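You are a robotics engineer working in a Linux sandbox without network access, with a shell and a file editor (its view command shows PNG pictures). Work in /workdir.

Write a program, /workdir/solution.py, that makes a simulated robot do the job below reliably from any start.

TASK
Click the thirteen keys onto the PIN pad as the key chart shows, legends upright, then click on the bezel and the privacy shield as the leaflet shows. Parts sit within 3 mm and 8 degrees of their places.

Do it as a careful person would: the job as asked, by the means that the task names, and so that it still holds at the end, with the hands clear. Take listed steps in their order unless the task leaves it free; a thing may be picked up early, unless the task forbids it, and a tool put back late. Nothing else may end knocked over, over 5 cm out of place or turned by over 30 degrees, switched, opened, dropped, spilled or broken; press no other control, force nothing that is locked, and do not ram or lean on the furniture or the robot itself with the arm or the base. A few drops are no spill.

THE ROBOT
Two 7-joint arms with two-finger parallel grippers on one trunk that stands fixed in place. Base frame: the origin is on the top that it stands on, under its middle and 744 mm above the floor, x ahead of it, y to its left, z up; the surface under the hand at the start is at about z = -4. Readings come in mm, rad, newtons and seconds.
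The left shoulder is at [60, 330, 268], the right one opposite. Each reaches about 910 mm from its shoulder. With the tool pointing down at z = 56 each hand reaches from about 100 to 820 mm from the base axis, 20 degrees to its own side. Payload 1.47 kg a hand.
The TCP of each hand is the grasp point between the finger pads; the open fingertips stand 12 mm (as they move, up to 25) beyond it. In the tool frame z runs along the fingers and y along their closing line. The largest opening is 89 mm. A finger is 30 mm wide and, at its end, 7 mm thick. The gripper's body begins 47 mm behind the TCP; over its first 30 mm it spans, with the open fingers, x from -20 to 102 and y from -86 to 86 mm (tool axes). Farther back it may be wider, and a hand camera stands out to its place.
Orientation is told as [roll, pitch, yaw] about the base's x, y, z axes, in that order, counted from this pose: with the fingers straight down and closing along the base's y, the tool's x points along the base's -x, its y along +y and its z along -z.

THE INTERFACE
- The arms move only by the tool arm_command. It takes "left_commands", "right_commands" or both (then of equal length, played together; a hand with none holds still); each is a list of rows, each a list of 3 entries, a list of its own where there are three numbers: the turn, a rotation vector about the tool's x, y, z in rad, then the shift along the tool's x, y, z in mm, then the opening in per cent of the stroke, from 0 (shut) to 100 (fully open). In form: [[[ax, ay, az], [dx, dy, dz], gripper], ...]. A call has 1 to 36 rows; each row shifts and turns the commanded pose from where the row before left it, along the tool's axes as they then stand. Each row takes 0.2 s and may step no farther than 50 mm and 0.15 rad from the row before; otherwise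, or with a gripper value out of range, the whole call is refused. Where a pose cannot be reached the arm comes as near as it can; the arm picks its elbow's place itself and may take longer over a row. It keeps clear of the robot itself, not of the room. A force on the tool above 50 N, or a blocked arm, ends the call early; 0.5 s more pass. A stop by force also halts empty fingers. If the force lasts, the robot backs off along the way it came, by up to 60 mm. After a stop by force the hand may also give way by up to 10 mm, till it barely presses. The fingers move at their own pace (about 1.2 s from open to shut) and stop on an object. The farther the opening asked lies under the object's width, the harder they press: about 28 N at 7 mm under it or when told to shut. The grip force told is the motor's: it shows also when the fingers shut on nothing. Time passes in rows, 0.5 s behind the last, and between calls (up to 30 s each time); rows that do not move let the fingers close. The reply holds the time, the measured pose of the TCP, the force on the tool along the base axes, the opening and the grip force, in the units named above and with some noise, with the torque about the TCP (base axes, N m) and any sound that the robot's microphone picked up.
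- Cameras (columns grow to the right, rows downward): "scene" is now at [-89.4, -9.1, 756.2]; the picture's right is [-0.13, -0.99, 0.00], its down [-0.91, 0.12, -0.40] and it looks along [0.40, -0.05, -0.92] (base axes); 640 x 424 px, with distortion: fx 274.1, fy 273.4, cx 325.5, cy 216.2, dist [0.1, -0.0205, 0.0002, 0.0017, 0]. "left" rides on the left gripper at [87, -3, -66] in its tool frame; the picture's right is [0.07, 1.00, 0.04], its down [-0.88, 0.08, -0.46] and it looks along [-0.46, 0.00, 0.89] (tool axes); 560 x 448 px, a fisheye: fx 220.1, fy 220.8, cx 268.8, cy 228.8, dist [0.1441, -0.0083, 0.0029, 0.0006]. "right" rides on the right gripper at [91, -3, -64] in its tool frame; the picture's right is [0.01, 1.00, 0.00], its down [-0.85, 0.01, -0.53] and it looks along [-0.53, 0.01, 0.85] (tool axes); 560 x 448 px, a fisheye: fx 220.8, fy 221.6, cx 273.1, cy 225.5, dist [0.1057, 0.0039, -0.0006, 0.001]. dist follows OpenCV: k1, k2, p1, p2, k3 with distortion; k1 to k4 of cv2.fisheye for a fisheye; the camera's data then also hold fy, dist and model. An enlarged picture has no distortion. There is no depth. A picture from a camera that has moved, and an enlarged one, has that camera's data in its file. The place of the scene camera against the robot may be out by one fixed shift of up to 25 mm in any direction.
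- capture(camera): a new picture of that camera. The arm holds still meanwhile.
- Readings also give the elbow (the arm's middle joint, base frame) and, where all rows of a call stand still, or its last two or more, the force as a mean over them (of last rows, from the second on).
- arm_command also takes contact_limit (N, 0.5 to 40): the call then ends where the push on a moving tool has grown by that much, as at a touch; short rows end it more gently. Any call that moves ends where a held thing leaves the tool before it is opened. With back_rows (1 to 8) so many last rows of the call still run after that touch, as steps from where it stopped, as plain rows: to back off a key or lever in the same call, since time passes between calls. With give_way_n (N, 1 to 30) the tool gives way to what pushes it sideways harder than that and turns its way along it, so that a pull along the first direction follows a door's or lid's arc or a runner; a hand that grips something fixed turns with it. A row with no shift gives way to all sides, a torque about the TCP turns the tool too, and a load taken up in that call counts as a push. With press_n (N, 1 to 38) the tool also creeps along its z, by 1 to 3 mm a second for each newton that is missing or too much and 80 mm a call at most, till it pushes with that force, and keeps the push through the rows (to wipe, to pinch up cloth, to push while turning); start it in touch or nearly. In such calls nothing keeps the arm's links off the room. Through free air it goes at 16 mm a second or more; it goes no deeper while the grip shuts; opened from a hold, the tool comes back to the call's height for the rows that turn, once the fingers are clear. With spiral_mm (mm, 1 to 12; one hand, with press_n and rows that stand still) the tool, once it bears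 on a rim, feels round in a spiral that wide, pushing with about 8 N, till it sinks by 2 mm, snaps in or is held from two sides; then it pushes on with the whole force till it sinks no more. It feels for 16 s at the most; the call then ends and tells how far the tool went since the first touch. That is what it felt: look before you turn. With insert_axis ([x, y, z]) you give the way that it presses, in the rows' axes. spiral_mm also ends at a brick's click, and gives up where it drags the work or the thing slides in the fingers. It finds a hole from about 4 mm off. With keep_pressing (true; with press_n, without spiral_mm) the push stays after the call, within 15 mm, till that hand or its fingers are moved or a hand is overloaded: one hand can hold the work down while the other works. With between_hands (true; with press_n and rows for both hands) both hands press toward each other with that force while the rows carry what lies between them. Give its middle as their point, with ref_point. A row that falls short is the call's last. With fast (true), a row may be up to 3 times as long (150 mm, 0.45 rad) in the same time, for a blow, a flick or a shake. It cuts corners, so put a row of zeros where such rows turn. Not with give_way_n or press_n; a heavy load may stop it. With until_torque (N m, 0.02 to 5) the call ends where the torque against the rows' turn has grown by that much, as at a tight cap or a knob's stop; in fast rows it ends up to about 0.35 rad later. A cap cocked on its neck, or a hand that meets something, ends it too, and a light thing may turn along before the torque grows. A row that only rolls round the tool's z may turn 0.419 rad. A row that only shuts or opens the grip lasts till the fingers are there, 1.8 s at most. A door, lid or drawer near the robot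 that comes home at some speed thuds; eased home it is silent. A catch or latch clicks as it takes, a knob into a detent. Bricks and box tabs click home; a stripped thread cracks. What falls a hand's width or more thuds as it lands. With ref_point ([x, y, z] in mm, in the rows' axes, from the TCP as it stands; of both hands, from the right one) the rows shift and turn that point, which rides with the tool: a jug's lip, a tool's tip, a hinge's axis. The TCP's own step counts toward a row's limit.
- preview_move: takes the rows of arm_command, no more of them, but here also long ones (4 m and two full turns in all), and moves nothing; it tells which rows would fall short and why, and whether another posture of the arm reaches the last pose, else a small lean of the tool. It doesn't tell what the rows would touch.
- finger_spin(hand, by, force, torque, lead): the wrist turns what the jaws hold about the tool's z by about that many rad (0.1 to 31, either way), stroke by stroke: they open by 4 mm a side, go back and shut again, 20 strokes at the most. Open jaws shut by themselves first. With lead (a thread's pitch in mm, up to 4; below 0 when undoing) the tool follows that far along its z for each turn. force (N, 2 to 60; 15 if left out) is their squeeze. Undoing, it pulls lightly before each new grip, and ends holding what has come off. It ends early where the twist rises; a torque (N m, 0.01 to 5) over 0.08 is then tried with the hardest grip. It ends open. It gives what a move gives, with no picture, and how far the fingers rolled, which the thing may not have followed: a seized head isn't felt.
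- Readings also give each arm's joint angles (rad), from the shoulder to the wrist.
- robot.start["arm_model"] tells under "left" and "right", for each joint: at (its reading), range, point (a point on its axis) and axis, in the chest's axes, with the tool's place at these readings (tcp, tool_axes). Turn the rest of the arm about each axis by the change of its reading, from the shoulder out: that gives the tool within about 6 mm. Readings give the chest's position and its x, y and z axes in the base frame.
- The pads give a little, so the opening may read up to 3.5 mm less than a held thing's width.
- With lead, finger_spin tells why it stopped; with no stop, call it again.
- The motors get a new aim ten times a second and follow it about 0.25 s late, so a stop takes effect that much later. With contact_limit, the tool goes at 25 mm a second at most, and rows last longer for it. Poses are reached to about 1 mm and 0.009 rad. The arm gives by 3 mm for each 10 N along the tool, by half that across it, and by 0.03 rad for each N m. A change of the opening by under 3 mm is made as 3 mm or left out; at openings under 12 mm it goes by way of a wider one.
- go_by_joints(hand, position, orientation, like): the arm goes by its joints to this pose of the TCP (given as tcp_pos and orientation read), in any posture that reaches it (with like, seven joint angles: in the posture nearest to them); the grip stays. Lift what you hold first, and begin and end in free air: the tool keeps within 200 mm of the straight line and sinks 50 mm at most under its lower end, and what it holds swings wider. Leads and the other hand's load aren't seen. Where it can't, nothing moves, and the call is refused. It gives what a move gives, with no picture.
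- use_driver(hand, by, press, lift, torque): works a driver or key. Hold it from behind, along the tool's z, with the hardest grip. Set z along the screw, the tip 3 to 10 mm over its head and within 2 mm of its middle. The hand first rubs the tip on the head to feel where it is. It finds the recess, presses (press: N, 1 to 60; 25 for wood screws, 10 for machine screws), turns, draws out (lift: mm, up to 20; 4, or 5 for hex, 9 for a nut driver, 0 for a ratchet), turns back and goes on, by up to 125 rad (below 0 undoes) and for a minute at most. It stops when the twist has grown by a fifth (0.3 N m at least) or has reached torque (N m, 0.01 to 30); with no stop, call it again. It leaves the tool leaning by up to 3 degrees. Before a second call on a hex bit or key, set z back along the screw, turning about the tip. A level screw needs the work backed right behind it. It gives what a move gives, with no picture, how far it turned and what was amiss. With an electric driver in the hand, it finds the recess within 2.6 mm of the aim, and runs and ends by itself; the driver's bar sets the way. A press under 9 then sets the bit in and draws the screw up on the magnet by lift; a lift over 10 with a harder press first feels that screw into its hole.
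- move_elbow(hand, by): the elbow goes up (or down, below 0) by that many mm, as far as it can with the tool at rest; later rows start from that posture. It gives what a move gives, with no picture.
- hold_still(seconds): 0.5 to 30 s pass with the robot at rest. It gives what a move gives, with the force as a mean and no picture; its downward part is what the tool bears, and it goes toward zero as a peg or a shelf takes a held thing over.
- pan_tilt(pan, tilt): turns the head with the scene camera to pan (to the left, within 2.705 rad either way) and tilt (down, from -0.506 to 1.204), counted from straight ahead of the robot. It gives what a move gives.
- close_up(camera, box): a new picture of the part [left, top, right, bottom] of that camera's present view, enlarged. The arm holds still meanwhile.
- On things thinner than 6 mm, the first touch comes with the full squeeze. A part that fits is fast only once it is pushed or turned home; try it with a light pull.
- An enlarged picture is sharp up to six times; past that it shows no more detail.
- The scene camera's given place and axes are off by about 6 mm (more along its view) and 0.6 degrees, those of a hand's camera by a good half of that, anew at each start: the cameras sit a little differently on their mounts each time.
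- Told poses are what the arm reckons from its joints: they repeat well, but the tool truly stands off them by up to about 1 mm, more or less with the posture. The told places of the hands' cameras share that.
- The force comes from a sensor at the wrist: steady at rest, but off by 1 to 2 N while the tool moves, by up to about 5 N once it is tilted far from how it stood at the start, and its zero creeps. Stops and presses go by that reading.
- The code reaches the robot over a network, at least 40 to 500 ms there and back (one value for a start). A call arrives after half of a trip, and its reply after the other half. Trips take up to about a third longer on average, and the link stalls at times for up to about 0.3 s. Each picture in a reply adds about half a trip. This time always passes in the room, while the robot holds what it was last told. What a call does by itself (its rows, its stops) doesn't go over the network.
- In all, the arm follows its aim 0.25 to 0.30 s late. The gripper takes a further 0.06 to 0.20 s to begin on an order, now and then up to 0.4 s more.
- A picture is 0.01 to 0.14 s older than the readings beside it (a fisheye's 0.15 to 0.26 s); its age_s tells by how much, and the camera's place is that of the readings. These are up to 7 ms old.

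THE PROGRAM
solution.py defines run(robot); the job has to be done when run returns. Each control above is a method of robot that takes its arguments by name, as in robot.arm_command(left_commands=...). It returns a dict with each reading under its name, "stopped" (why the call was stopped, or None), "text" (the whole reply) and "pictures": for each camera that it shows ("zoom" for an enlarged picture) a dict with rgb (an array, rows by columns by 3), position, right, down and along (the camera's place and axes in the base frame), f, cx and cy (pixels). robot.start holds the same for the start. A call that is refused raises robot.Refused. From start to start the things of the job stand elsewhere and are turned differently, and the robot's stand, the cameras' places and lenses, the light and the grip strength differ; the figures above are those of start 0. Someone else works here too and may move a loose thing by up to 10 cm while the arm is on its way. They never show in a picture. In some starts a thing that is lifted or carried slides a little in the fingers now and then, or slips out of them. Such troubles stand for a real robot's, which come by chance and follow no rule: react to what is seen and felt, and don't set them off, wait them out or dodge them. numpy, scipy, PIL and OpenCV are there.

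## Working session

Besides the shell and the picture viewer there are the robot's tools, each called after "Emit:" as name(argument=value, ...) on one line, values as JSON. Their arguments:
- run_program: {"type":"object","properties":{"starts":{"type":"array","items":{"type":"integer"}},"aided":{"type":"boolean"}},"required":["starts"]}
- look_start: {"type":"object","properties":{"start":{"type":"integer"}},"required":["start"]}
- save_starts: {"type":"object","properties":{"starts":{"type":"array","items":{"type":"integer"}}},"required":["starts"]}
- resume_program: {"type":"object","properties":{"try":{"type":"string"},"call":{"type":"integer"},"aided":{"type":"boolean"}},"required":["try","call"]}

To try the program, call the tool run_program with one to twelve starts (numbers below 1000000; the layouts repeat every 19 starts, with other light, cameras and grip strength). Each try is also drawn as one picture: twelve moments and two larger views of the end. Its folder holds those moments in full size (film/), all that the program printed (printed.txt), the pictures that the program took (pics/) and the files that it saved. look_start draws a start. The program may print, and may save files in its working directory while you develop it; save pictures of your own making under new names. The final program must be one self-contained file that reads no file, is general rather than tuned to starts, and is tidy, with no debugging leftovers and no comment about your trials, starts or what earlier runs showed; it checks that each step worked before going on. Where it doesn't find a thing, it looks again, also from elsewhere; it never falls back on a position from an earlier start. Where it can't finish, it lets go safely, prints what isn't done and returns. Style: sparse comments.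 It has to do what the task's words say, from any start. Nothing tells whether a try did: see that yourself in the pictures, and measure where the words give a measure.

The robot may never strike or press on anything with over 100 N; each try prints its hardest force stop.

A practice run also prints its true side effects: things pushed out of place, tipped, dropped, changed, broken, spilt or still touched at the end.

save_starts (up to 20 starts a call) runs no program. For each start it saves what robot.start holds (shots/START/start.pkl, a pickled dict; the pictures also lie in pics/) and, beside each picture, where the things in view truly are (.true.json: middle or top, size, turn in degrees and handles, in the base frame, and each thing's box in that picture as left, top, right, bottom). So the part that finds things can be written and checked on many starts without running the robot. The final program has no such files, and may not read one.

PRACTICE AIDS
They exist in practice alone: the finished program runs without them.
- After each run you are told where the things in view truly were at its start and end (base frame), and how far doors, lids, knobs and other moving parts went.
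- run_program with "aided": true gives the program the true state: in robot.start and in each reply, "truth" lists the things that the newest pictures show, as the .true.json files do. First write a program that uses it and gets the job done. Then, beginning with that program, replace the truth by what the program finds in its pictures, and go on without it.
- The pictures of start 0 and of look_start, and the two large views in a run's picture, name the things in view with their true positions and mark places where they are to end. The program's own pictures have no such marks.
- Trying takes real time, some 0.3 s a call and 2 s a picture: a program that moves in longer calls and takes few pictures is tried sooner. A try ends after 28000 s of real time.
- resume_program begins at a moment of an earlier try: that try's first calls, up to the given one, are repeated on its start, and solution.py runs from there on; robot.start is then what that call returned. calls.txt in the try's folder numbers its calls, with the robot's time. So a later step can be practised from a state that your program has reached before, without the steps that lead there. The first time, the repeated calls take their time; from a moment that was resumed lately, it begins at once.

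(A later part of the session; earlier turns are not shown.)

```bash
cd /workdir && cat src/g_job.py
```

```text
# ---------------------------------------------------------------- the bench

class Bench:
    """What is known of the bench and the parts on it, and the ways of finding out."""

    def __init__(self, robot):
        self.robot, self.state = robot, dict(robot.start)
        self.hands = right, left = Hand(self, 'right'), Hand(self, 'left')
        right.other, left.other = left, right
        self.keys, self.covers = all_parts()
        self.parts = self.keys + self.covers
        self.room = self.pad = self.reference = None
        self.sounds = []

    def call(self, control, **arguments):
        try:
            reply = getattr(self.robot, control)(**arguments)
        except self.robot.Refused as refusal:
            raise Setback(f'the robot refused a move ({refusal})') from None
        self.state.update(reply)
        self.sounds += re.findall('snap|click|pop', str(reply.get('heard')))
        #D if reply.get('heard') not in (None, 'snap'): print('  HEARD', reply['heard'])
        #D if reply.get('stopped') and 'as was asked' not in reply['stopped']: print('  STOPPED', reply['stopped'][:90], self.state['t'])
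        return reply

    def loose_parts(self):
        return [part for part in self.parts if part.pose and not part.fitted]

    def distance_to_parts(self, spheres, ignore=None):
        distances = [np.inf]
        for shape, pose in [(PAD, self.pad)] + [(p.shape, p.pose) for p in self.parts if p.pose and p is not ignore]:
            near = spheres[np.linalg.norm(spheres[:, :3] - pose.p, axis=1) - spheres[:, 3] < shape.radius + 40]
            if len(near):
                distances.append((shape.distance(pose.inverse()(near[:, :3])) - near[:, 3]).min())
        return min(distances)

    # ------------------------------------------------------------ the pad and the room

    def survey(self):
        pictures = {hand: [hand.lens] for hand in self.hands}

        def sights():
            return [(View(picture, hand.mount), hand.mat) for hand in self.hands for picture in pictures[hand]]

        for back in (0, 70, 70):
            for hand in self.hands:
                hand.straighten()
                pictures[hand] += self.look_round(hand, hand.pose.p - (back, 0, 0))
                hand.mat = mat_tint([View(picture, hand.mount) for picture in pictures[hand]])
            self.room = Room(sights(), 0.)
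            self.pad = self.find_pad([view for view, _ in sights()])
            if self.pad:
                break
        else:
            raise DeadEnd('the PIN pad is not to be seen')
        for hand in self.hands:
            self.map_room(sights())
            self.calibrate(hand)
        self.map_room(sights())
        self.reference = self.view_fixture()
        self.take_stock(self.room.spots(sights()), self.parts)

    @staticmethod
    def look_round(hand, point):
        pictures = []
        for twist in (1.7, -1.7, 0):
            hand.shift(hand.facing_out(point, twist))
            pictures.append(hand.capture())
        return pictures

    def find_pad(self, views):
        for site in self.room.pad_sites():
            fits = [search_shape(view, PAD, site + PAD_HEIGHT * UP, 55, np.radians(range(0, 360, 5)))[0] for view in views]
            score, pose = max(fits, key=lambda fit: fit[0])
            #D print('pad site', site.round(), round(score, 2))
            if score > .58:
                return pose
        return None

    def map_room(self, sights):
        self.room = Room(sights, self.pad.p[2] - PAD_HEIGHT)
        self.room.furnish(self.pad)
        for hand in self.hands:
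            hand.choose_parks()

    def calibrate(self, hand):
        """Finds the camera's true mount and the pad's pose from pictures all round it, and its height by a touch."""
        hand.take_over()
        outward = hand.facing_out(self.pad.p).yaw
        quarters = sorted(self.pad.yaw + np.arange(4) * np.pi / 2, key=lambda yaw: wrap(yaw - outward))
        shots = []
        for yaw, back, height in [(outward, 30, 210), (outward - 1, 75, 110)] + [(yaw, 0, 85) for yaw in quarters]:
            target = Pose(self.pad.p + height * UP, turn(UP * yaw) @ TOOL_DOWN) @ Pose((-back, 0, 0))
            if hand.room_at([target], hand.opening) > 10 and hand.try_go(target):
                view = hand.zoom(self.pad.p, 68)
                share, pose = locate_shape(view, PAD, self.pad.p, 25, height_doubt=8, tilt_doubt=.02)
                share, pose = max((share, pose), locate_shape(view, PAD, pose.p, 6, tilt_doubt=.02), key=lambda fit: fit[0])
                #D print('  pad view', round(share, 2), pose.p.round(1), np.degrees(pose.yaw).round(1))
                if share > .7:
                    shots.append((view, pose, None if back else yaw))
        if len(shots) < 3:
            raise Setback(f'the {hand.side} camera gets too few views of the pad')
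        corners = np.array(box(-30, 30, -40, 40, 0, 0)[::2], float)
        seen = np.array([view.project(pose(corners)) for view, pose, _ in shots])

        def residuals(x):
            expected = [View(view.picture, x[:6]).project(Pose.flat(x[6:9], x[9])(corners)) for view, _, _ in shots]
            return np.r_[(expected - seen).ravel(), x[:3] / 5, x[3:6] / .015]

        x = least_squares(residuals, np.r_[np.zeros(6), shots[-1][1].p, shots[-1][1].yaw], x_scale='jac').x
        pad = Pose.flat(x[6:9], x[9])
        error = self.touch_pad(hand, pad) - pad.p[2]
        hand.mount = x[:6] + np.r_[hand.camera.R.T @ (0, 0, -error), 0, 0, 0]
        self.pad = pad.shifted(error * UP)
        hand.pad_by_yaw = {yaw: fit_shape(View(view.picture, hand.mount), PAD, self.pad, 1.5, .1, .003)[1]
                           for view, _, yaw in shots if yaw is not None}
        #D print(hand.side, 'mount', hand.mount.round(3), 'rms', residuals(x).std().round(2), 'touch', round(error, 1), 'pad', self.pad.p.round(1), [(p.p - self.pad.p).round(1).tolist() for p in hand.pad_by_yaw.values()])

    def touch_pad(self, hand, pad):
        """The height of the circuit board, felt in the blank place beside the zero."""
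        poses = [pad @ Pose((24, -17, fingertip(0)), turn(UP * yaw) @ TOOL_DOWN) for yaw in (0, np.pi)]
        pose = max(poses, key=lambda pose: hand.room_at([backed(pose, 25)], 0) - abs(hand.twist(pose)))
        hand.opening = 0
        hand.go(backed(pose, 60))
        if hand.feel(backed(pose, 14)) and hand.feel(backed(pose, -14), 1.2, 3):
            raise Setback('the pad is not where it was seen')
        hand.shift(backed(hand.pose, 3))
        hand.feel(backed(hand.pose, -8), .4, 3)
        height = hand.pose.p[2] - fingertip(0)
        hand.shift(backed(pose, 60))
        return height

    # ------------------------------------------------------------ parts on the mat

    def explained(self, spot):
        return any(part.shape.distance(part.pose.inverse()([spot + 5 * UP]))[0] < (5 if part.is_key else 12)
                   for part in self.loose_parts())

    def look_down(self, site, height):
        """Brings a camera over the site; gives its hand, or None."""
        options = []
        for hand in self.hands:
            for z, inward, twist in itertools.product((height, height + 110), (0, 40, 110, -90, -160), (0, 1.5, -1.5)):
                pose = hand.facing_out(site - inward * unit(site * LEVEL - hand.base), twist).at_height(z)
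                off_centre = np.linalg.norm((pose((40, 0, 0)) - site)[:2])
                options.append((off_centre + z / 2 + 60 * hand.parked + hand.sign * site[1] / 8, hand, pose))
        for _, hand, pose in sorted(options, key=lambda option: option[0]):
            if hand.room_at([pose], FULL_OPENING, hand.other.parks[0][1]) > 15:
                hand.take_over()
                hand.opening = FULL_OPENING
                if hand.try_go(pose):
                    return hand
        return None

    def note_key(self, view, spot):
        score, name, pose = read_key(view, Pose(spot), 9)
        key = self.keys[list(CHART).index(name)]
        if score > .74 and not key.fitted and fit_shape(view, KEY, pose, .5, .15)[0] > .35:
            #D print(f'{name}:{score:.2f}', end=' ')
            key.stance, key.pose = key.standing, pose
            return True
        return False

    def examine(self, hand, view):
        """Notes the parts that stand in view; gives the spots that none of them explains."""
        strange = [spot for spot in self.room.spots([(view, hand.mat)])[:24] if not self.note_key(view, spot)]
        for part in self.covers:
            strange = [spot for spot in strange if not self.explained(spot)]
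            if len(strange) > 1 and not part.fitted:
                score, pose = search_shape(view, part.shape, np.mean(strange, 0), 90, np.radians(range(0, 360, 5)))[0]
                if score > (.5 if part.pose else .38):
                    share, pose = locate_shape(hand.zoom(pose.p + 10 * UP, 95), part.shape, pose.p, 45, height_doubt=.5)
                    #D print(f'{part}:{score:.2f}/{share:.2f}', end=' ')
                    if share > .66:
                        part.pose = pose
        #D print(' <- examine', hand.side, hand.pose.p.round(), len(strange))
        return [spot for spot in strange if not self.explained(spot)]

    def examine_fallen(self, hand, key, spot):
        view = hand.zoom(spot + 5 * UP, 22)
        if not self.note_key(view, spot):
            share, stance, pose = read_fallen(view, spot)
            if share > .6:
                key.stance, key.pose = stance, pose

    def take_stock(self, spots, wanted):
        """Looks closely at one spot after another until the wanted parts are found."""
        visited = []
        for spot in spots:
            if all(part.pose for part in wanted):
                return
            if self.explained(spot) or any(np.linalg.norm(spot - site) < 60 for site in visited):
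                continue
            near = [other for other in spots[:20] if np.linalg.norm(other - spot) < 115 and not self.explained(other)]
            site = (np.min(near + [spot], 0) + np.max(near + [spot], 0)) / 2
            visited.append(site)
            hand = self.look_down(site, 220)
            for strange in self.examine(hand, hand.zoom(site + 5 * UP, 95))[:3] if hand else []:
                if len(wanted) == 1 and wanted[0].is_key and not wanted[0].pose:
                    self.examine_fallen(hand, wanted[0], strange)

    def search_mat(self, part, site):
        hand = self.look_down(site, 300)
        spots = self.room.spots([(View(hand.capture(), hand.mount), hand.mat)]) if hand else []
        self.take_stock([spot for spot in spots if np.linalg.norm((spot - site)[:2]) < 260][:30], [part])

    # ------------------------------------------------------------ parts on the fixture

    def seat(self, hand, part, yaw):
        pose = hand.pad_for(yaw) @ part.seat
        return Pose.flat(pose.p, pose.yaw)

    def view_fixture(self):
        hand = self.look_down(self.pad(FIXTURE_MIDDLE), 220)
        if not hand:
            raise Setback('no camera gets over the pad')
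        return hand, hand.aim, hand.zoom(self.pad(FIXTURE_MIDDLE), 120)

    def sits(self, hand, part):
        """Whether the hand's camera shows the part in its seat."""
        seat = self.seat(hand, part, hand.pose.yaw)
        pose = part.measure(hand.zoom(seat(part.crown), part.shape.radius + 15), seat, 5)
        #D print('  sits', pose and ((pose.p - seat.p).round(1).tolist(), round(np.degrees(pose.angle(seat)))))
        return pose and np.linalg.norm(pose.p - seat.p) < 3 and pose.angle(seat) < np.radians(8)

    def search_fixture(self, part):
        """Looks for what has fallen onto the fixture since the last part was fitted."""
        hand, pose, before = self.reference
        hand.take_over()
        hand.opening = FULL_OPENING
        hand.go(pose)
        view = hand.zoom(self.pad(FIXTURE_MIDDLE), 120)
        patch = changed_patch(before, view, plane_grid(self.pad @ Pose(FIXTURE_MIDDLE), 80, 103, .7), part.shape.radius)
        #D print('  patch', patch and (patch.p.round(), np.degrees(patch.yaw).round()))
        if patch and part.is_key:
            for z in np.arange(self.pad.p[2] + 30, self.room.table + 5, -.5):
                point = view.eye + (patch.p - view.eye) * (z - view.eye[2]) / (patch.p - view.eye)[2]
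                if min(self.room.distance(point[None])[0], self.distance_to_parts(np.array([[*point, 0]]))) < 5.5:
                    break
            part.stance, part.pose = STRAY_KEY, Pose(point - 5.5 * UP, patch.R)
        elif patch:
            share, pose = locate_leaning(hand.zoom(patch.p, 120), part.shape, patch.p)
            #D print('  leaning', round(share, 2), pose.p.round(), np.degrees([pose.yaw, pose.tilt]).round())
            if share > .55:
                part.pose = pose

    def search(self, part):
        """Looks for a part where it was lost, then on the fixture, then all over the bench."""
        if part.lost_at is not None:
            self.search_mat(part, part.lost_at)
        if not part.pose:
            self.search_fixture(part)
        for y in (0, -280, 280):
            if not part.pose:
                self.search_mat(part, np.array([300, y, self.room.table]))
        self.take_stock(list(self.room.grid[::48, ::48][self.room.open[::48, ::48]]), [part])
        if not part.pose:
            raise DeadEnd(f'the {part} is nowhere to be seen')
```

```bash
cd /workdir && cat src/h_job.py; cat build.py rec.py ed.py
```

```text
# ---------------------------------------------------------------- the job

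class Job(Bench):

    # ------------------------------------------------------------ choosing grips

    def room_to_grip(self, hand, part, pose, grip, park=0):
        tool = pose @ grip.pose
        return hand.room_at([tool, hover(tool, self.room.table)], grip.opening, hand.other.parks[park][1], part)

    def onward_grips(self, part):
        """The hands and grips with which the part can be put on the pad, or be righted."""
        over = (self.pad @ part.seat).shifted(8 * UP)
        return [(hand, grip) for hand in self.hands for grip in part.stance.grips
                if not part.stands or self.room_to_grip(hand, part, over, grip) > 2]

    def ranked(self, part, pose, choices, park=0):
        """Those of the hands and grips that have room, the best first."""
        options = []
        for hand, grip in choices:
            room = self.room_to_grip(hand, part, pose, grip, park) if park < len(hand.other.parks) else 0
            if room > 1:
                effort = hand.parked + hand.sign * pose.p[1] / 100 + abs(hand.twist(pose @ grip.pose)) / 3
                options.append((grip.cost + 10 * part.failures[grip] - min(room, 10) + effort, hand, grip))
        return [(hand, grip) for _, hand, grip in sorted(options, key=lambda option: option[0])]

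    def rests(self, hand, part, grip, origin, park=0, lean=Pose(), onward=()):
        """Poses on bare mat that this grip can bring the part to, and one of the onward grips take it from."""
        places = self.room.grid[::16, ::16][self.room.depth(self.room.open)[::16, ::16] > part.shape.radius + 18]
        places = [place for place in places if np.linalg.norm(place - origin.p) > 50
                  and self.distance_to_parts(np.array([[*place, part.shape.radius]]), part) > 22]
        places.sort(key=lambda place: np.linalg.norm(place - origin.p) + 2 * np.linalg.norm(place - (280, 0, 0)))
        for place, angle in itertools.product(places[:30], (0, .7, -.7, 1.4, -1.4, 2.1, -2.1, 2.8, -2.8)):
            rest = Pose.flat(place, origin.yaw + angle) @ lean
            if self.room_to_grip(hand, part, rest, grip, park) > 8 and (
                    not onward or any(self.ranked(part, rest, [choice]) for choice in onward)):
                yield rest

    def moves(self, part, choices, **aim):
        for park in (0, 1):
            for hand, grip in self.ranked(part, part.pose, choices, park)[:10]:
                rests = self.rests(hand, part, grip, part.pose, park, **aim)
                first = next(rests, None)
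                if first:
                    yield Plan(part, hand, grip, park, itertools.chain([first], rests))

    def moves_aside(self, part):
        choices = list(itertools.product(self.hands, part.stance.grips + part.stance.spare_grips))
        return self.moves(part, choices, onward=self.onward_grips(part))

    def plans(self, part):
        """Ways to get on with the part: to the pad or upright, else to a better place, else its neighbour away."""
        onward = self.onward_grips(part)
        if part.stands:
            for park in (0, 1):
                yield from (Plan(part, *choice, park, None) for choice in self.ranked(part, part.pose, onward, park))
        else:
            yield from self.moves(part, onward, lean=RIGHTING)
        yield from self.moves_aside(part)
        for cover in self.covers:
            if cover is not part and cover in self.loose_parts() and cover.pose.distance(part.pose) < 140:
                yield from self.moves_aside(cover)

    # ------------------------------------------------------------ picking up and setting down

    def approach(self, wanted):
        """Brings a hand over the part by the first plan that the robot can follow."""
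        for plan in self.plans(wanted):
            part, hand, grip, park, _ = plan
            #D print(part, 'plan', hand.side, 'w', grip.width, 'cost', round(grip.cost), 'park', park, part.pose.p.round(), ([STRAY_KEY] + FALLEN_KEYS + [part.stance]).index(part.stance), 'move' if plan.rests else '', 't', self.state['t'])
            hand.take_over(park)
            hand.opening = grip.opening
            tool = part.pose @ grip.pose
            if hand.try_go(hover(tool, self.room.table), then=[tool]):
                return plan
        raise DeadEnd(f'the {wanted} is out of reach')

    def pick(self, hand, part, grip):
        if part.stance is not STRAY_KEY:
            expected, view = part.pose, hand.zoom(part.pose.p + 8 * UP, part.shape.radius / 2 + 50)
            self.examine(hand, view)
            part.follow(view, expected, 12)
        tool = part.pose @ grip.pose
        part.failures[grip] += 1
        if hand.room_at([tool], grip.opening, ignore=part) < 0 or not hand.permits([backed(tool, 60), tool]):
            raise Setback(f'something is in the way of the {part}')
        hand.shift(backed(tool, 70))
        if hand.feel(backed(tool, 24)) and part.is_key and part.stance is not STRAY_KEY:
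            part.follow(hand.zoom(part.pose.p + 8 * UP, 18), part.pose, 4)
            tool = part.pose @ grip.pose
        if not (hand.feel(backed(tool, 23)) and hand.feel(tool, 2.5) and grip.fits(hand.grip(0))):
            #D print('  miss', (hand.pose.p - tool.p).round(1), hand.gap)
            part.lose(part.pose.p)
            hand.grip(grip.opening)
            raise Setback(f'the fingers missed the {part}')
        #D print('  picked', part.pose.p.round(1), 'gap', hand.gap, 'off', (hand.pose.p - tool.p).round(1))
        hand.hold = Hold(part, grip, Pose(hand.pose.inverse()(part.pose.p) * (1, 0, 1) + grip.pose.inverse().p * (0, 1, 0), grip.pose.R.T))
        part.pose = None
        hand.shift(hand.aim.shifted(12 * UP), 6)
        hand.shift(hover(tool, self.room.table))
        part.failures[grip] -= 1

    def set_down(self, hand, rests):
        """Lowers what the hand holds to the first of the rests that it can get to, or else straight down."""
        tools = (rest @ hand.hold.pose.inverse() for rest in itertools.islice(rests, 12))
        tool = next((tool for tool in tools if hand.try_go(hover(tool, self.room.table), then=[tool])), None)
        tool = tool or hand.pose.at_height(self.room.table + 15)
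        if hand.feel(tool.shifted(14 * UP)):
            hand.feel(tool.shifted(-6 * UP), .8, 3)
        #D print('  set down', tool.p.round(), (hand.pose.p - tool.p).round(1), hand.joints)
        hand.release()
        hand.back_off(hover(tool, self.room.table))

    def free_hand(self, hand):
        """Lifts the hand clear and puts away what it still holds."""
        if hand.pose.p[2] < self.room.table + 100:
            hand.back_off(hover(hand.pose, self.room.table))
        if hand.hold:
            part, grip, held = hand.hold
            self.set_down(hand, self.rests(hand, part, grip, hand.pose @ held))

    # ------------------------------------------------------------ fitting

    @staticmethod
    def check_hold(hand):
        """The held part's pose in the tool's frame as the camera now shows it."""
        part, _, held = hand.hold
        guess = hand.pose @ held
        pose = part.measure(hand.zoom(guess(part.crown / 2), part.shape.radius + 10), guess, 7)
        if not pose:
            raise Setback(f'the {part} sits askew in the fingers')
        now = hand.pose.inverse() @ pose
        #D print('  hold change', (now.p - held.p).round(1), np.degrees(turn_vector(now.R @ held.R.T)).round(1))
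        return Pose(now.p, held.R) if part.is_key else now

    def insert(self, hand):
        """Lowers the held part into its seat, feeling round for it if need be, and lets go."""
        part, grip, held = hand.hold
        seat = self.seat(hand, part, (self.pad @ grip.pose).yaw)
        hand.go(hover(seat @ held.inverse(), self.room.table))
        hand.feel((seat @ held.inverse()).shifted((part.clear + 4) * UP))
        tool = seat @ self.check_hold(hand).inverse()
        for x, y, yaw in SEARCH_PATTERN:
            aim = tool @ Pose.flat((x, y, 0), yaw)
            hand.feel(aim.shifted(part.clear * UP))
            hand.feel(aim.shifted(part.entry * UP), 2)
            hand.feel(aim.shifted(-2 * UP), .6, 5)
            #D print('  insert', (x, y), (aim.R.T @ (hand.pose.p - aim.p)).round(1), hand.read('force'))
            if hand.pose.p[2] - aim.p[2] < part.engaged:
                part.presses = 0
                hand.release()
                return
            hand.shift(hand.pose.at_height(aim.p[2] + part.clear), 3)
        part.failures[grip] += .3
        raise Setback(f'the {part} does not go into its seat')

    def clicked(self):
        return self.sounds[-1:] in (['snap'], ['click'])

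    def press(self, hand, part):
        """Pushes the part home from above, until it clicks."""
        seat = self.seat(hand, part, hand.pose.yaw)
        tool = Pose(seat(part.crown) + fingertip(part.press_gap) * UP, turn(UP * hand.pose.yaw) @ TOOL_DOWN)
        if part.is_key:
            # The fingers are wider than a key: keep them off the neighbours that are already in.
            tool = tool @ Pose((tool.R[:, 0] @ seat.R @ (3, -5, 0), 0, 0))
        else:
            # Fingertips that lie aslant across the thin walls cannot slip off them.
            tool = tool @ Pose.flat((0, 0, 0), np.copysign(.3, hand.twist(tool)))
        part.presses += 1
        hand.shift(hand.aim.at_height(max(hand.aim.p[2], tool.p[2] + 14)), 6)
        hand.grip(part.press_gap)
        hand.feel(tool.shifted(8 * UP))
        zero = hand.read('force')
        hand.feel(tool.shifted(-3 * UP), .7, 3)
        touch = hand.pose
        #D print('  proud', round(touch.p[2] - tool.p[2], 1), end=' ')
        if not -2 < touch.p[2] - tool.p[2] < 3.8:
            raise Setback(f'the {part} is not in its seat')
        for force in (10, 17, 24, 31, 38):
            hand.bear_down(force, touch, zero)
            if self.clicked():
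                break
        #D print('press', force, (hand.pose.p - tool.p).round(1), hand.read('force'), hand.gap, self.sounds, end=' ')
        hand.bear_down(2, touch, zero)
        proud = hand.pose.p[2] - tool.p[2]
        #D print('after', round(proud, 1))
        hand.back_off(hover(tool, self.room.table))
        if not self.clicked() and (proud > .5 or part.presses < 2):
            raise Setback(f'the {part} does not click')

    def finish(self, hand, part):
        self.press(hand, part)
        overview = self.view_fixture()
        if not self.sits(overview[0], part):
            raise Setback(f'the {part} does not sit right')
        part.fitted, part.pose, self.reference = True, self.pad @ part.seat, overview

    def return_to_seat(self, part):
        """If a part that was let go over the pad lies in its seat, brings a hand over it and gives that hand."""
        if part.presses < 3 and part.lost_at is not None and self.pad.distance(Pose(part.lost_at)) < 60:
            if self.sits(self.view_fixture()[0], part):
                seat = self.pad @ part.seat
                for hand, grip in self.ranked(part, seat.shifted(8 * UP), self.onward_grips(part)):
                    hand.take_over()
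                    if hand.try_go(hover(seat @ grip.pose, self.room.table)):
                        return hand
        return None

    def handle(self, wanted):
        """Takes the part one step on."""
        hand = None if wanted.pose else self.return_to_seat(wanted)
        if not hand:
            if not wanted.pose:
                self.search(wanted)
            part, hand, grip, _, rests = self.approach(wanted)
            self.pick(hand, part, grip)
            if rests:
                self.set_down(hand, rests)
                return
            self.insert(hand)
        self.finish(hand, wanted)

    def due(self):
        """The parts whose turn it is; a pop means that what was fitted last has to be checked and pressed again."""
        if 'pop' in self.sounds[-1:]:
            for part in [cover for cover in self.covers if cover.fitted] or [key for key in self.keys if key.fitted]:
                part.lose(part.pose.p)
                part.presses = 1
        self.sounds = []
        return [key for key in self.keys if not key.fitted] or [cover for cover in self.covers if not cover.fitted][:1]

    def assemble(self):
        """Fits the parts in their order; a key that gives lasting trouble waits until the others are in."""
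        spent, troubles = collections.Counter(), {}
        while due := self.due():
            part = min(due, key=lambda part: spent[part] // PATIENCE)
            if spent[part] >= 3 * PATIENCE:
                raise DeadEnd(troubles.get(part, f'the {part} cannot be brought to the pad'))
            spent[part] += 1
            try:
                for hand in self.hands:
                    self.free_hand(hand)
                self.handle(part)
            except Setback as setback:
                #D print('SETBACK', setback, self.state['t'])
                troubles[part] = str(setback)
                spent[part] += PATIENCE * isinstance(setback, DeadEnd)

    def withdraw(self):
        for hand in self.hands:
            if hand.parks:
                with contextlib.suppress(Setback):
                    self.free_hand(hand)
                    hand.opening = FULL_OPENING
                    hand.go(hand.pose.at_height(max(hand.pose.p[2], 220)))


def run(robot):
    job = Job(robot)
    try:
        try:
            job.survey()
        except Setback:
            #D print('SETBACK in survey')
            job.survey()
        job.assemble()
    except Setback as setback:
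        print(f'Stopped: {setback}. Not fitted:', ', '.join(str(part) for part in job.parts if not part.fitted))
    job.withdraw()
import sys,glob,base64,zlib,textwrap,numpy as np
s='\n\n\n'.join(open(f).read().strip('\n') for f in sorted(glob.glob('src/[a-w]_*.py')))
b=base64.b64encode(zlib.compress(np.packbits(np.load('legends.npy')).tobytes(),9)).decode()
s=s.replace('@@LEGENDS@@','\n'.join(textwrap.wrap(b,116))).rstrip()+'\n'
dev=s.replace('#D ','')
open('sol.py','w').write(dev)
if len(sys.argv)>1 and sys.argv[1]=='final':
    open('solution.py','w').write(''.join(l for l in s.splitlines(True) if not l.lstrip().startswith('#D ')))
elif len(sys.argv)>1:
    open('solution.py','w').write(dev+''.join(open(f).read() for f in sys.argv[1:]))


_run = run


def run(robot):
    import pickle, time, traceback
    log = []

    def strip(r):
        r = dict(r)
        r['pictures'] = {k: {a: b for a, b in v.items() if a != 'rgb'} for k, v in (r.get('pictures') or {}).items()}
        return r

    class Rec:
        start, Refused = robot.start, robot.Refused
        count = 0

        def __getattr__(self, name):
            def f(**a):
                Rec.count += 1
                try:
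                    r = getattr(robot, name)(**a)
                except robot.Refused as e:
                    log.append((name, a, {'refused': str(e)}))
                    raise
                log.append((name, a, strip(r)))
                return r
            return f
    log.append(('start', {}, strip(robot.start)))
    t0, c0 = time.time(), time.process_time()
    import io, contextlib
    out = io.StringIO()
    try:
        with contextlib.redirect_stdout(out):
            _run(Rec())
    except Exception:
        print(traceback.format_exc()[-1200:])
        raise
    finally:
        open('out.txt', 'w').write(out.getvalue())
        print(*[l for l in out.getvalue().splitlines() if l.startswith(('Stopped', 'Not '))])
        pickle.dump(log, open('log.pkl', 'wb'))
        print('calls', len(log), 'real %.0f cpu %.0f' % (time.time() - t0, time.process_time() - c0))
def sub(f, *pairs):
    f='src/'+f if not f.endswith('.py') or '_' in f[:2] else f
    import glob
    f=glob.glob(f+'*')[0]
    s=open(f).read()
    for a,b in zip(pairs[::2],pairs[1::2]):
        if isinstance(a,tuple):
            i=s.index(a[0]);j=s.index(a[1],i+1) if a[1] else len(s)
            s=s[:i]+b+s[j:]
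        else:
            assert s.count(a)==1,(s.count(a),a)
            s=s.replace(a,b)
    open(f,'w').write(s)
```

```bash
cd /workdir && python3 build.py rec.py && cat tv.py t11.py t7.py t10.py mont.py && ls runs
```

```text
from sol import *
import pickle,time,json
from mont import mont
np.set_printoptions(suppress=True,linewidth=200)
def load(f): return pickle.load(open(f,'rb'))
def draw(v,shape,pose,g=.6):
    im=(255*(v.rgb[...,::-1]/255.)**g).astype(np.uint8).copy()
    for u,w in v.project(pose(shape.seen_from(pose.inverse()(v.eye))[0])): cv2.circle(im,(int(round(u)),int(round(w))),1,(255,0,255),-1)
    return im
def S(p): return f'{p.p.round(2)} {np.degrees(p.yaw):.1f} tilt {np.degrees(p.R[:2,2]).round(1)}'
if __name__=='__main__':
    cal=np.load('cal0r.npy')[:6];d='runs/003_start0/';print(cal)
    for nm,sh,c,n,m in[('pad',PAD,(325,10,26),8,cal),('bez',BEZEL,(120,-45,-4.3),6,cal),('sh',SHIELD,(380,180,-4.3),6,np.zeros(6))]:
        for i in range(n):
            v=View(load(d+f'{nm}{i}.pkl'),m);t=time.time()
            r=search_shape(v,sh,np.array(c,float),35,np.radians(range(0,360,4)));t1=time.time()
            f=[fit_shape(v,sh,g,3,5) for _,g in r]
            print(nm,i,[round(a,2) for a,_ in r],[round(float(a),2) for a,_ in f],S(max(f,key=lambda a:a[0])[1]),round(t1-t,2),round(time.time()-t1,2))
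    T={t['name'].split()[-2]:t for t in json.load(open('shots/0/pics/000_scene.true.json'))['things']}
    for n in'two four nine eight'.split():
        for k in('key_%s','%s_hover','%s_held'):
            v=View(load(('runs/003_start0/' if k[0]=='k' else 'runs/005_start0/')+k%n+'.pkl'),cal);t=time.time()
            s,name,p=read_key(v,Pose([*T[n]['centre'][:2],-4.3]),7);t1=time.time()
            q,p2=fit_shape(v,KEY,p,.4,2)
            print(n,k,round(s,2),name,S(p),'|',round(q,2),S(p2),round(t1-t,2))
import glob,os
def getlog(d):
    L=load(d+'/log.pkl');fs=sorted(f for f in glob.glob(d+'/pics/*.png') if not os.path.basename(f).startswith('000_'))
    fs.sort(key=lambda f:int(os.path.basename(f).split('_')[0]));it=iter(fs)
    for k,(n,a,r) in enumerate(L):
        for c,p in (r.get('pictures') or {}).items():
            p['file']=f'{d}/pics/000_{c}.png' if k==0 else next(it,None)
            if p['file']: p['rgb']=cv2.imread(p['file'])[...,::-1].copy()
    return L
NAMES=dict(zip('one two three four five six seven eight nine zero cancel clear enter key privacy'.split(),list(CHART)+['bezel','shield']))
def tname(t):
    n=t['name']
    return NAMES.get(n.split()[-2]) if n.endswith((' key','bezel','shield')) else None
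def truth(r): return {tname(t):t for t in r.get('truth') or [] if tname(t)}
def tpose(t): return Pose.flat([*t['centre'][:2],t['foot_top_z'][0]],np.radians(t['yaw']))
def at(L,t,name='close_up'):
    st={}
    for k,(n,a,r) in enumerate(L):
        st.update(r)
        if n==name and st['t']>=t: return k
def pic(L,k): return next(iter(L[k][2]['pictures'].values()))
def gam(p,g=.7): return (255*(p['rgb'][...,::-1]/255.)**g).astype(np.uint8)
from tv import *
import sys
for d in sys.argv[1:]:
    L=load(d+'/log.pkl');st={};held={};prev={}
    for k,(n,a,r) in enumerate(L):
        st.update(r);T=truth(r)
        for h in('left','right'):
            P=Pose(st[h+'_tcp_pos'],Rotation.from_euler('xyz',st[h+'_orientation']).as_matrix()@TOOL_DOWN)
            if st[h+'_finger_force']>15 and st[h+'_finger_gap']>1.5 and T:
                nm=min(T,key=lambda m:np.linalg.norm(P((0,0,22))-T[m]['centre']));rel=P.inverse()(T[nm]['centre'])
                if h in held and held[h][0]==nm and (np.linalg.norm(rel-held[h][1])>1.7 or abs(T[nm]['tilt']-held[h][2])>2): print(d[5:],k,'slide',nm,held[h][1].round(1),rel.round(1),held[h][2],T[nm]['tilt'],a.get('contact_limit'))
                held[h]=(nm,rel,T[nm]['tilt'])
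            else: held.pop(h,0)
        for nm,t in T.items():
            if nm in prev and nm not in [x[0] for x in held.values()] and np.linalg.norm(np.subtract(t['centre'],prev[nm]['centre']))>5: print(d[5:],k,'moved',nm,prev[nm]['centre'],prev[nm]['yaw'],t['centre'],t['yaw'],t['tilt'],(r.get('stopped') or '')[:60])
            prev[nm]=t
from tv import *
import sys
L=load(sys.argv[1]+'/log.pkl');h=sys.argv[2]
st={}
for k,(n,a,r) in enumerate(L):
    st.update(r)
    if int(sys.argv[3])<=k<=int(sys.argv[4]): print(k,n[:7],{x:(len(y) if isinstance(y,list) else y) for x,y in a.items()},st['t'],st[h+'_tcp_pos'],st[h+'_orientation'],'F',st[h+'_force'],'gap',st[h+'_finger_gap'],st[h+'_finger_force'],r.get('heard') or '',(r.get('stopped') or '')[:60])
from tv import *
import sys
def hist(d,nm):
    L=load(d+'/log.pkl');st={};last=None
    for k,(n,a,r) in enumerate(L):
        st.update(r);t=truth(r).get(nm)
        if t and n=='arm_command':
            h='left' if 'left_commands' in a else 'right'
            c=(t['centre'],t['yaw'],t['tilt'])
            if c!=last: print(nm,k,h[0],a.get('press_n') or '',st['t'],st[h+'_tcp_pos'],round(np.degrees(st[h+'_orientation'][2]),1),st[h+'_finger_gap'],*c,r.get('heard') or '')
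            last=c
if __name__=='__main__':
    for nm in sys.argv[2:]: hist(sys.argv[1],nm)
import sys,cv2,numpy as np
def mont(ims,n,sz=None,out='pics/m.png'):
    ims=[cv2.imread(i) if isinstance(i,str) else i for i in ims]
    if sz: ims=[cv2.resize(i,(sz,int(sz*i.shape[0]/i.shape[1])),interpolation=cv2.INTER_AREA) for i in ims]
    H=max(i.shape[0] for i in ims);W=max(i.shape[1] for i in ims)
    o=np.zeros((H*((len(ims)+n-1)//n),W*n,3),np.uint8)
    for k,i in enumerate(ims):
        if i.ndim==2:i=np.dstack([i]*3)
        o[k//n*H:k//n*H+i.shape[0],k%n*W:k%n*W+i.shape[1]]=i
    cv2.imwrite(out,o)
if __name__=='__main__':
    n=int(sys.argv[1]);sz=int(sys.argv[2]);g=float(sys.argv[3])
    mont([(255*(cv2.imread(f)/255.)**g).astype(np.uint8) for f in sys.argv[4:]],n,sz or None)
002_start0
003_start0
004_start0
005_start0
006_start0
006_start1
006_start2
006_start3
006_start4
006_start5
006_start6
006_start7
006_start8
007_start0
008_start0
009_start0
010_start0
011_start0
012_start1
012_start19
012_start2
012_start3
012_start4
012_start5
012_start6
012_start7
012_start8
```

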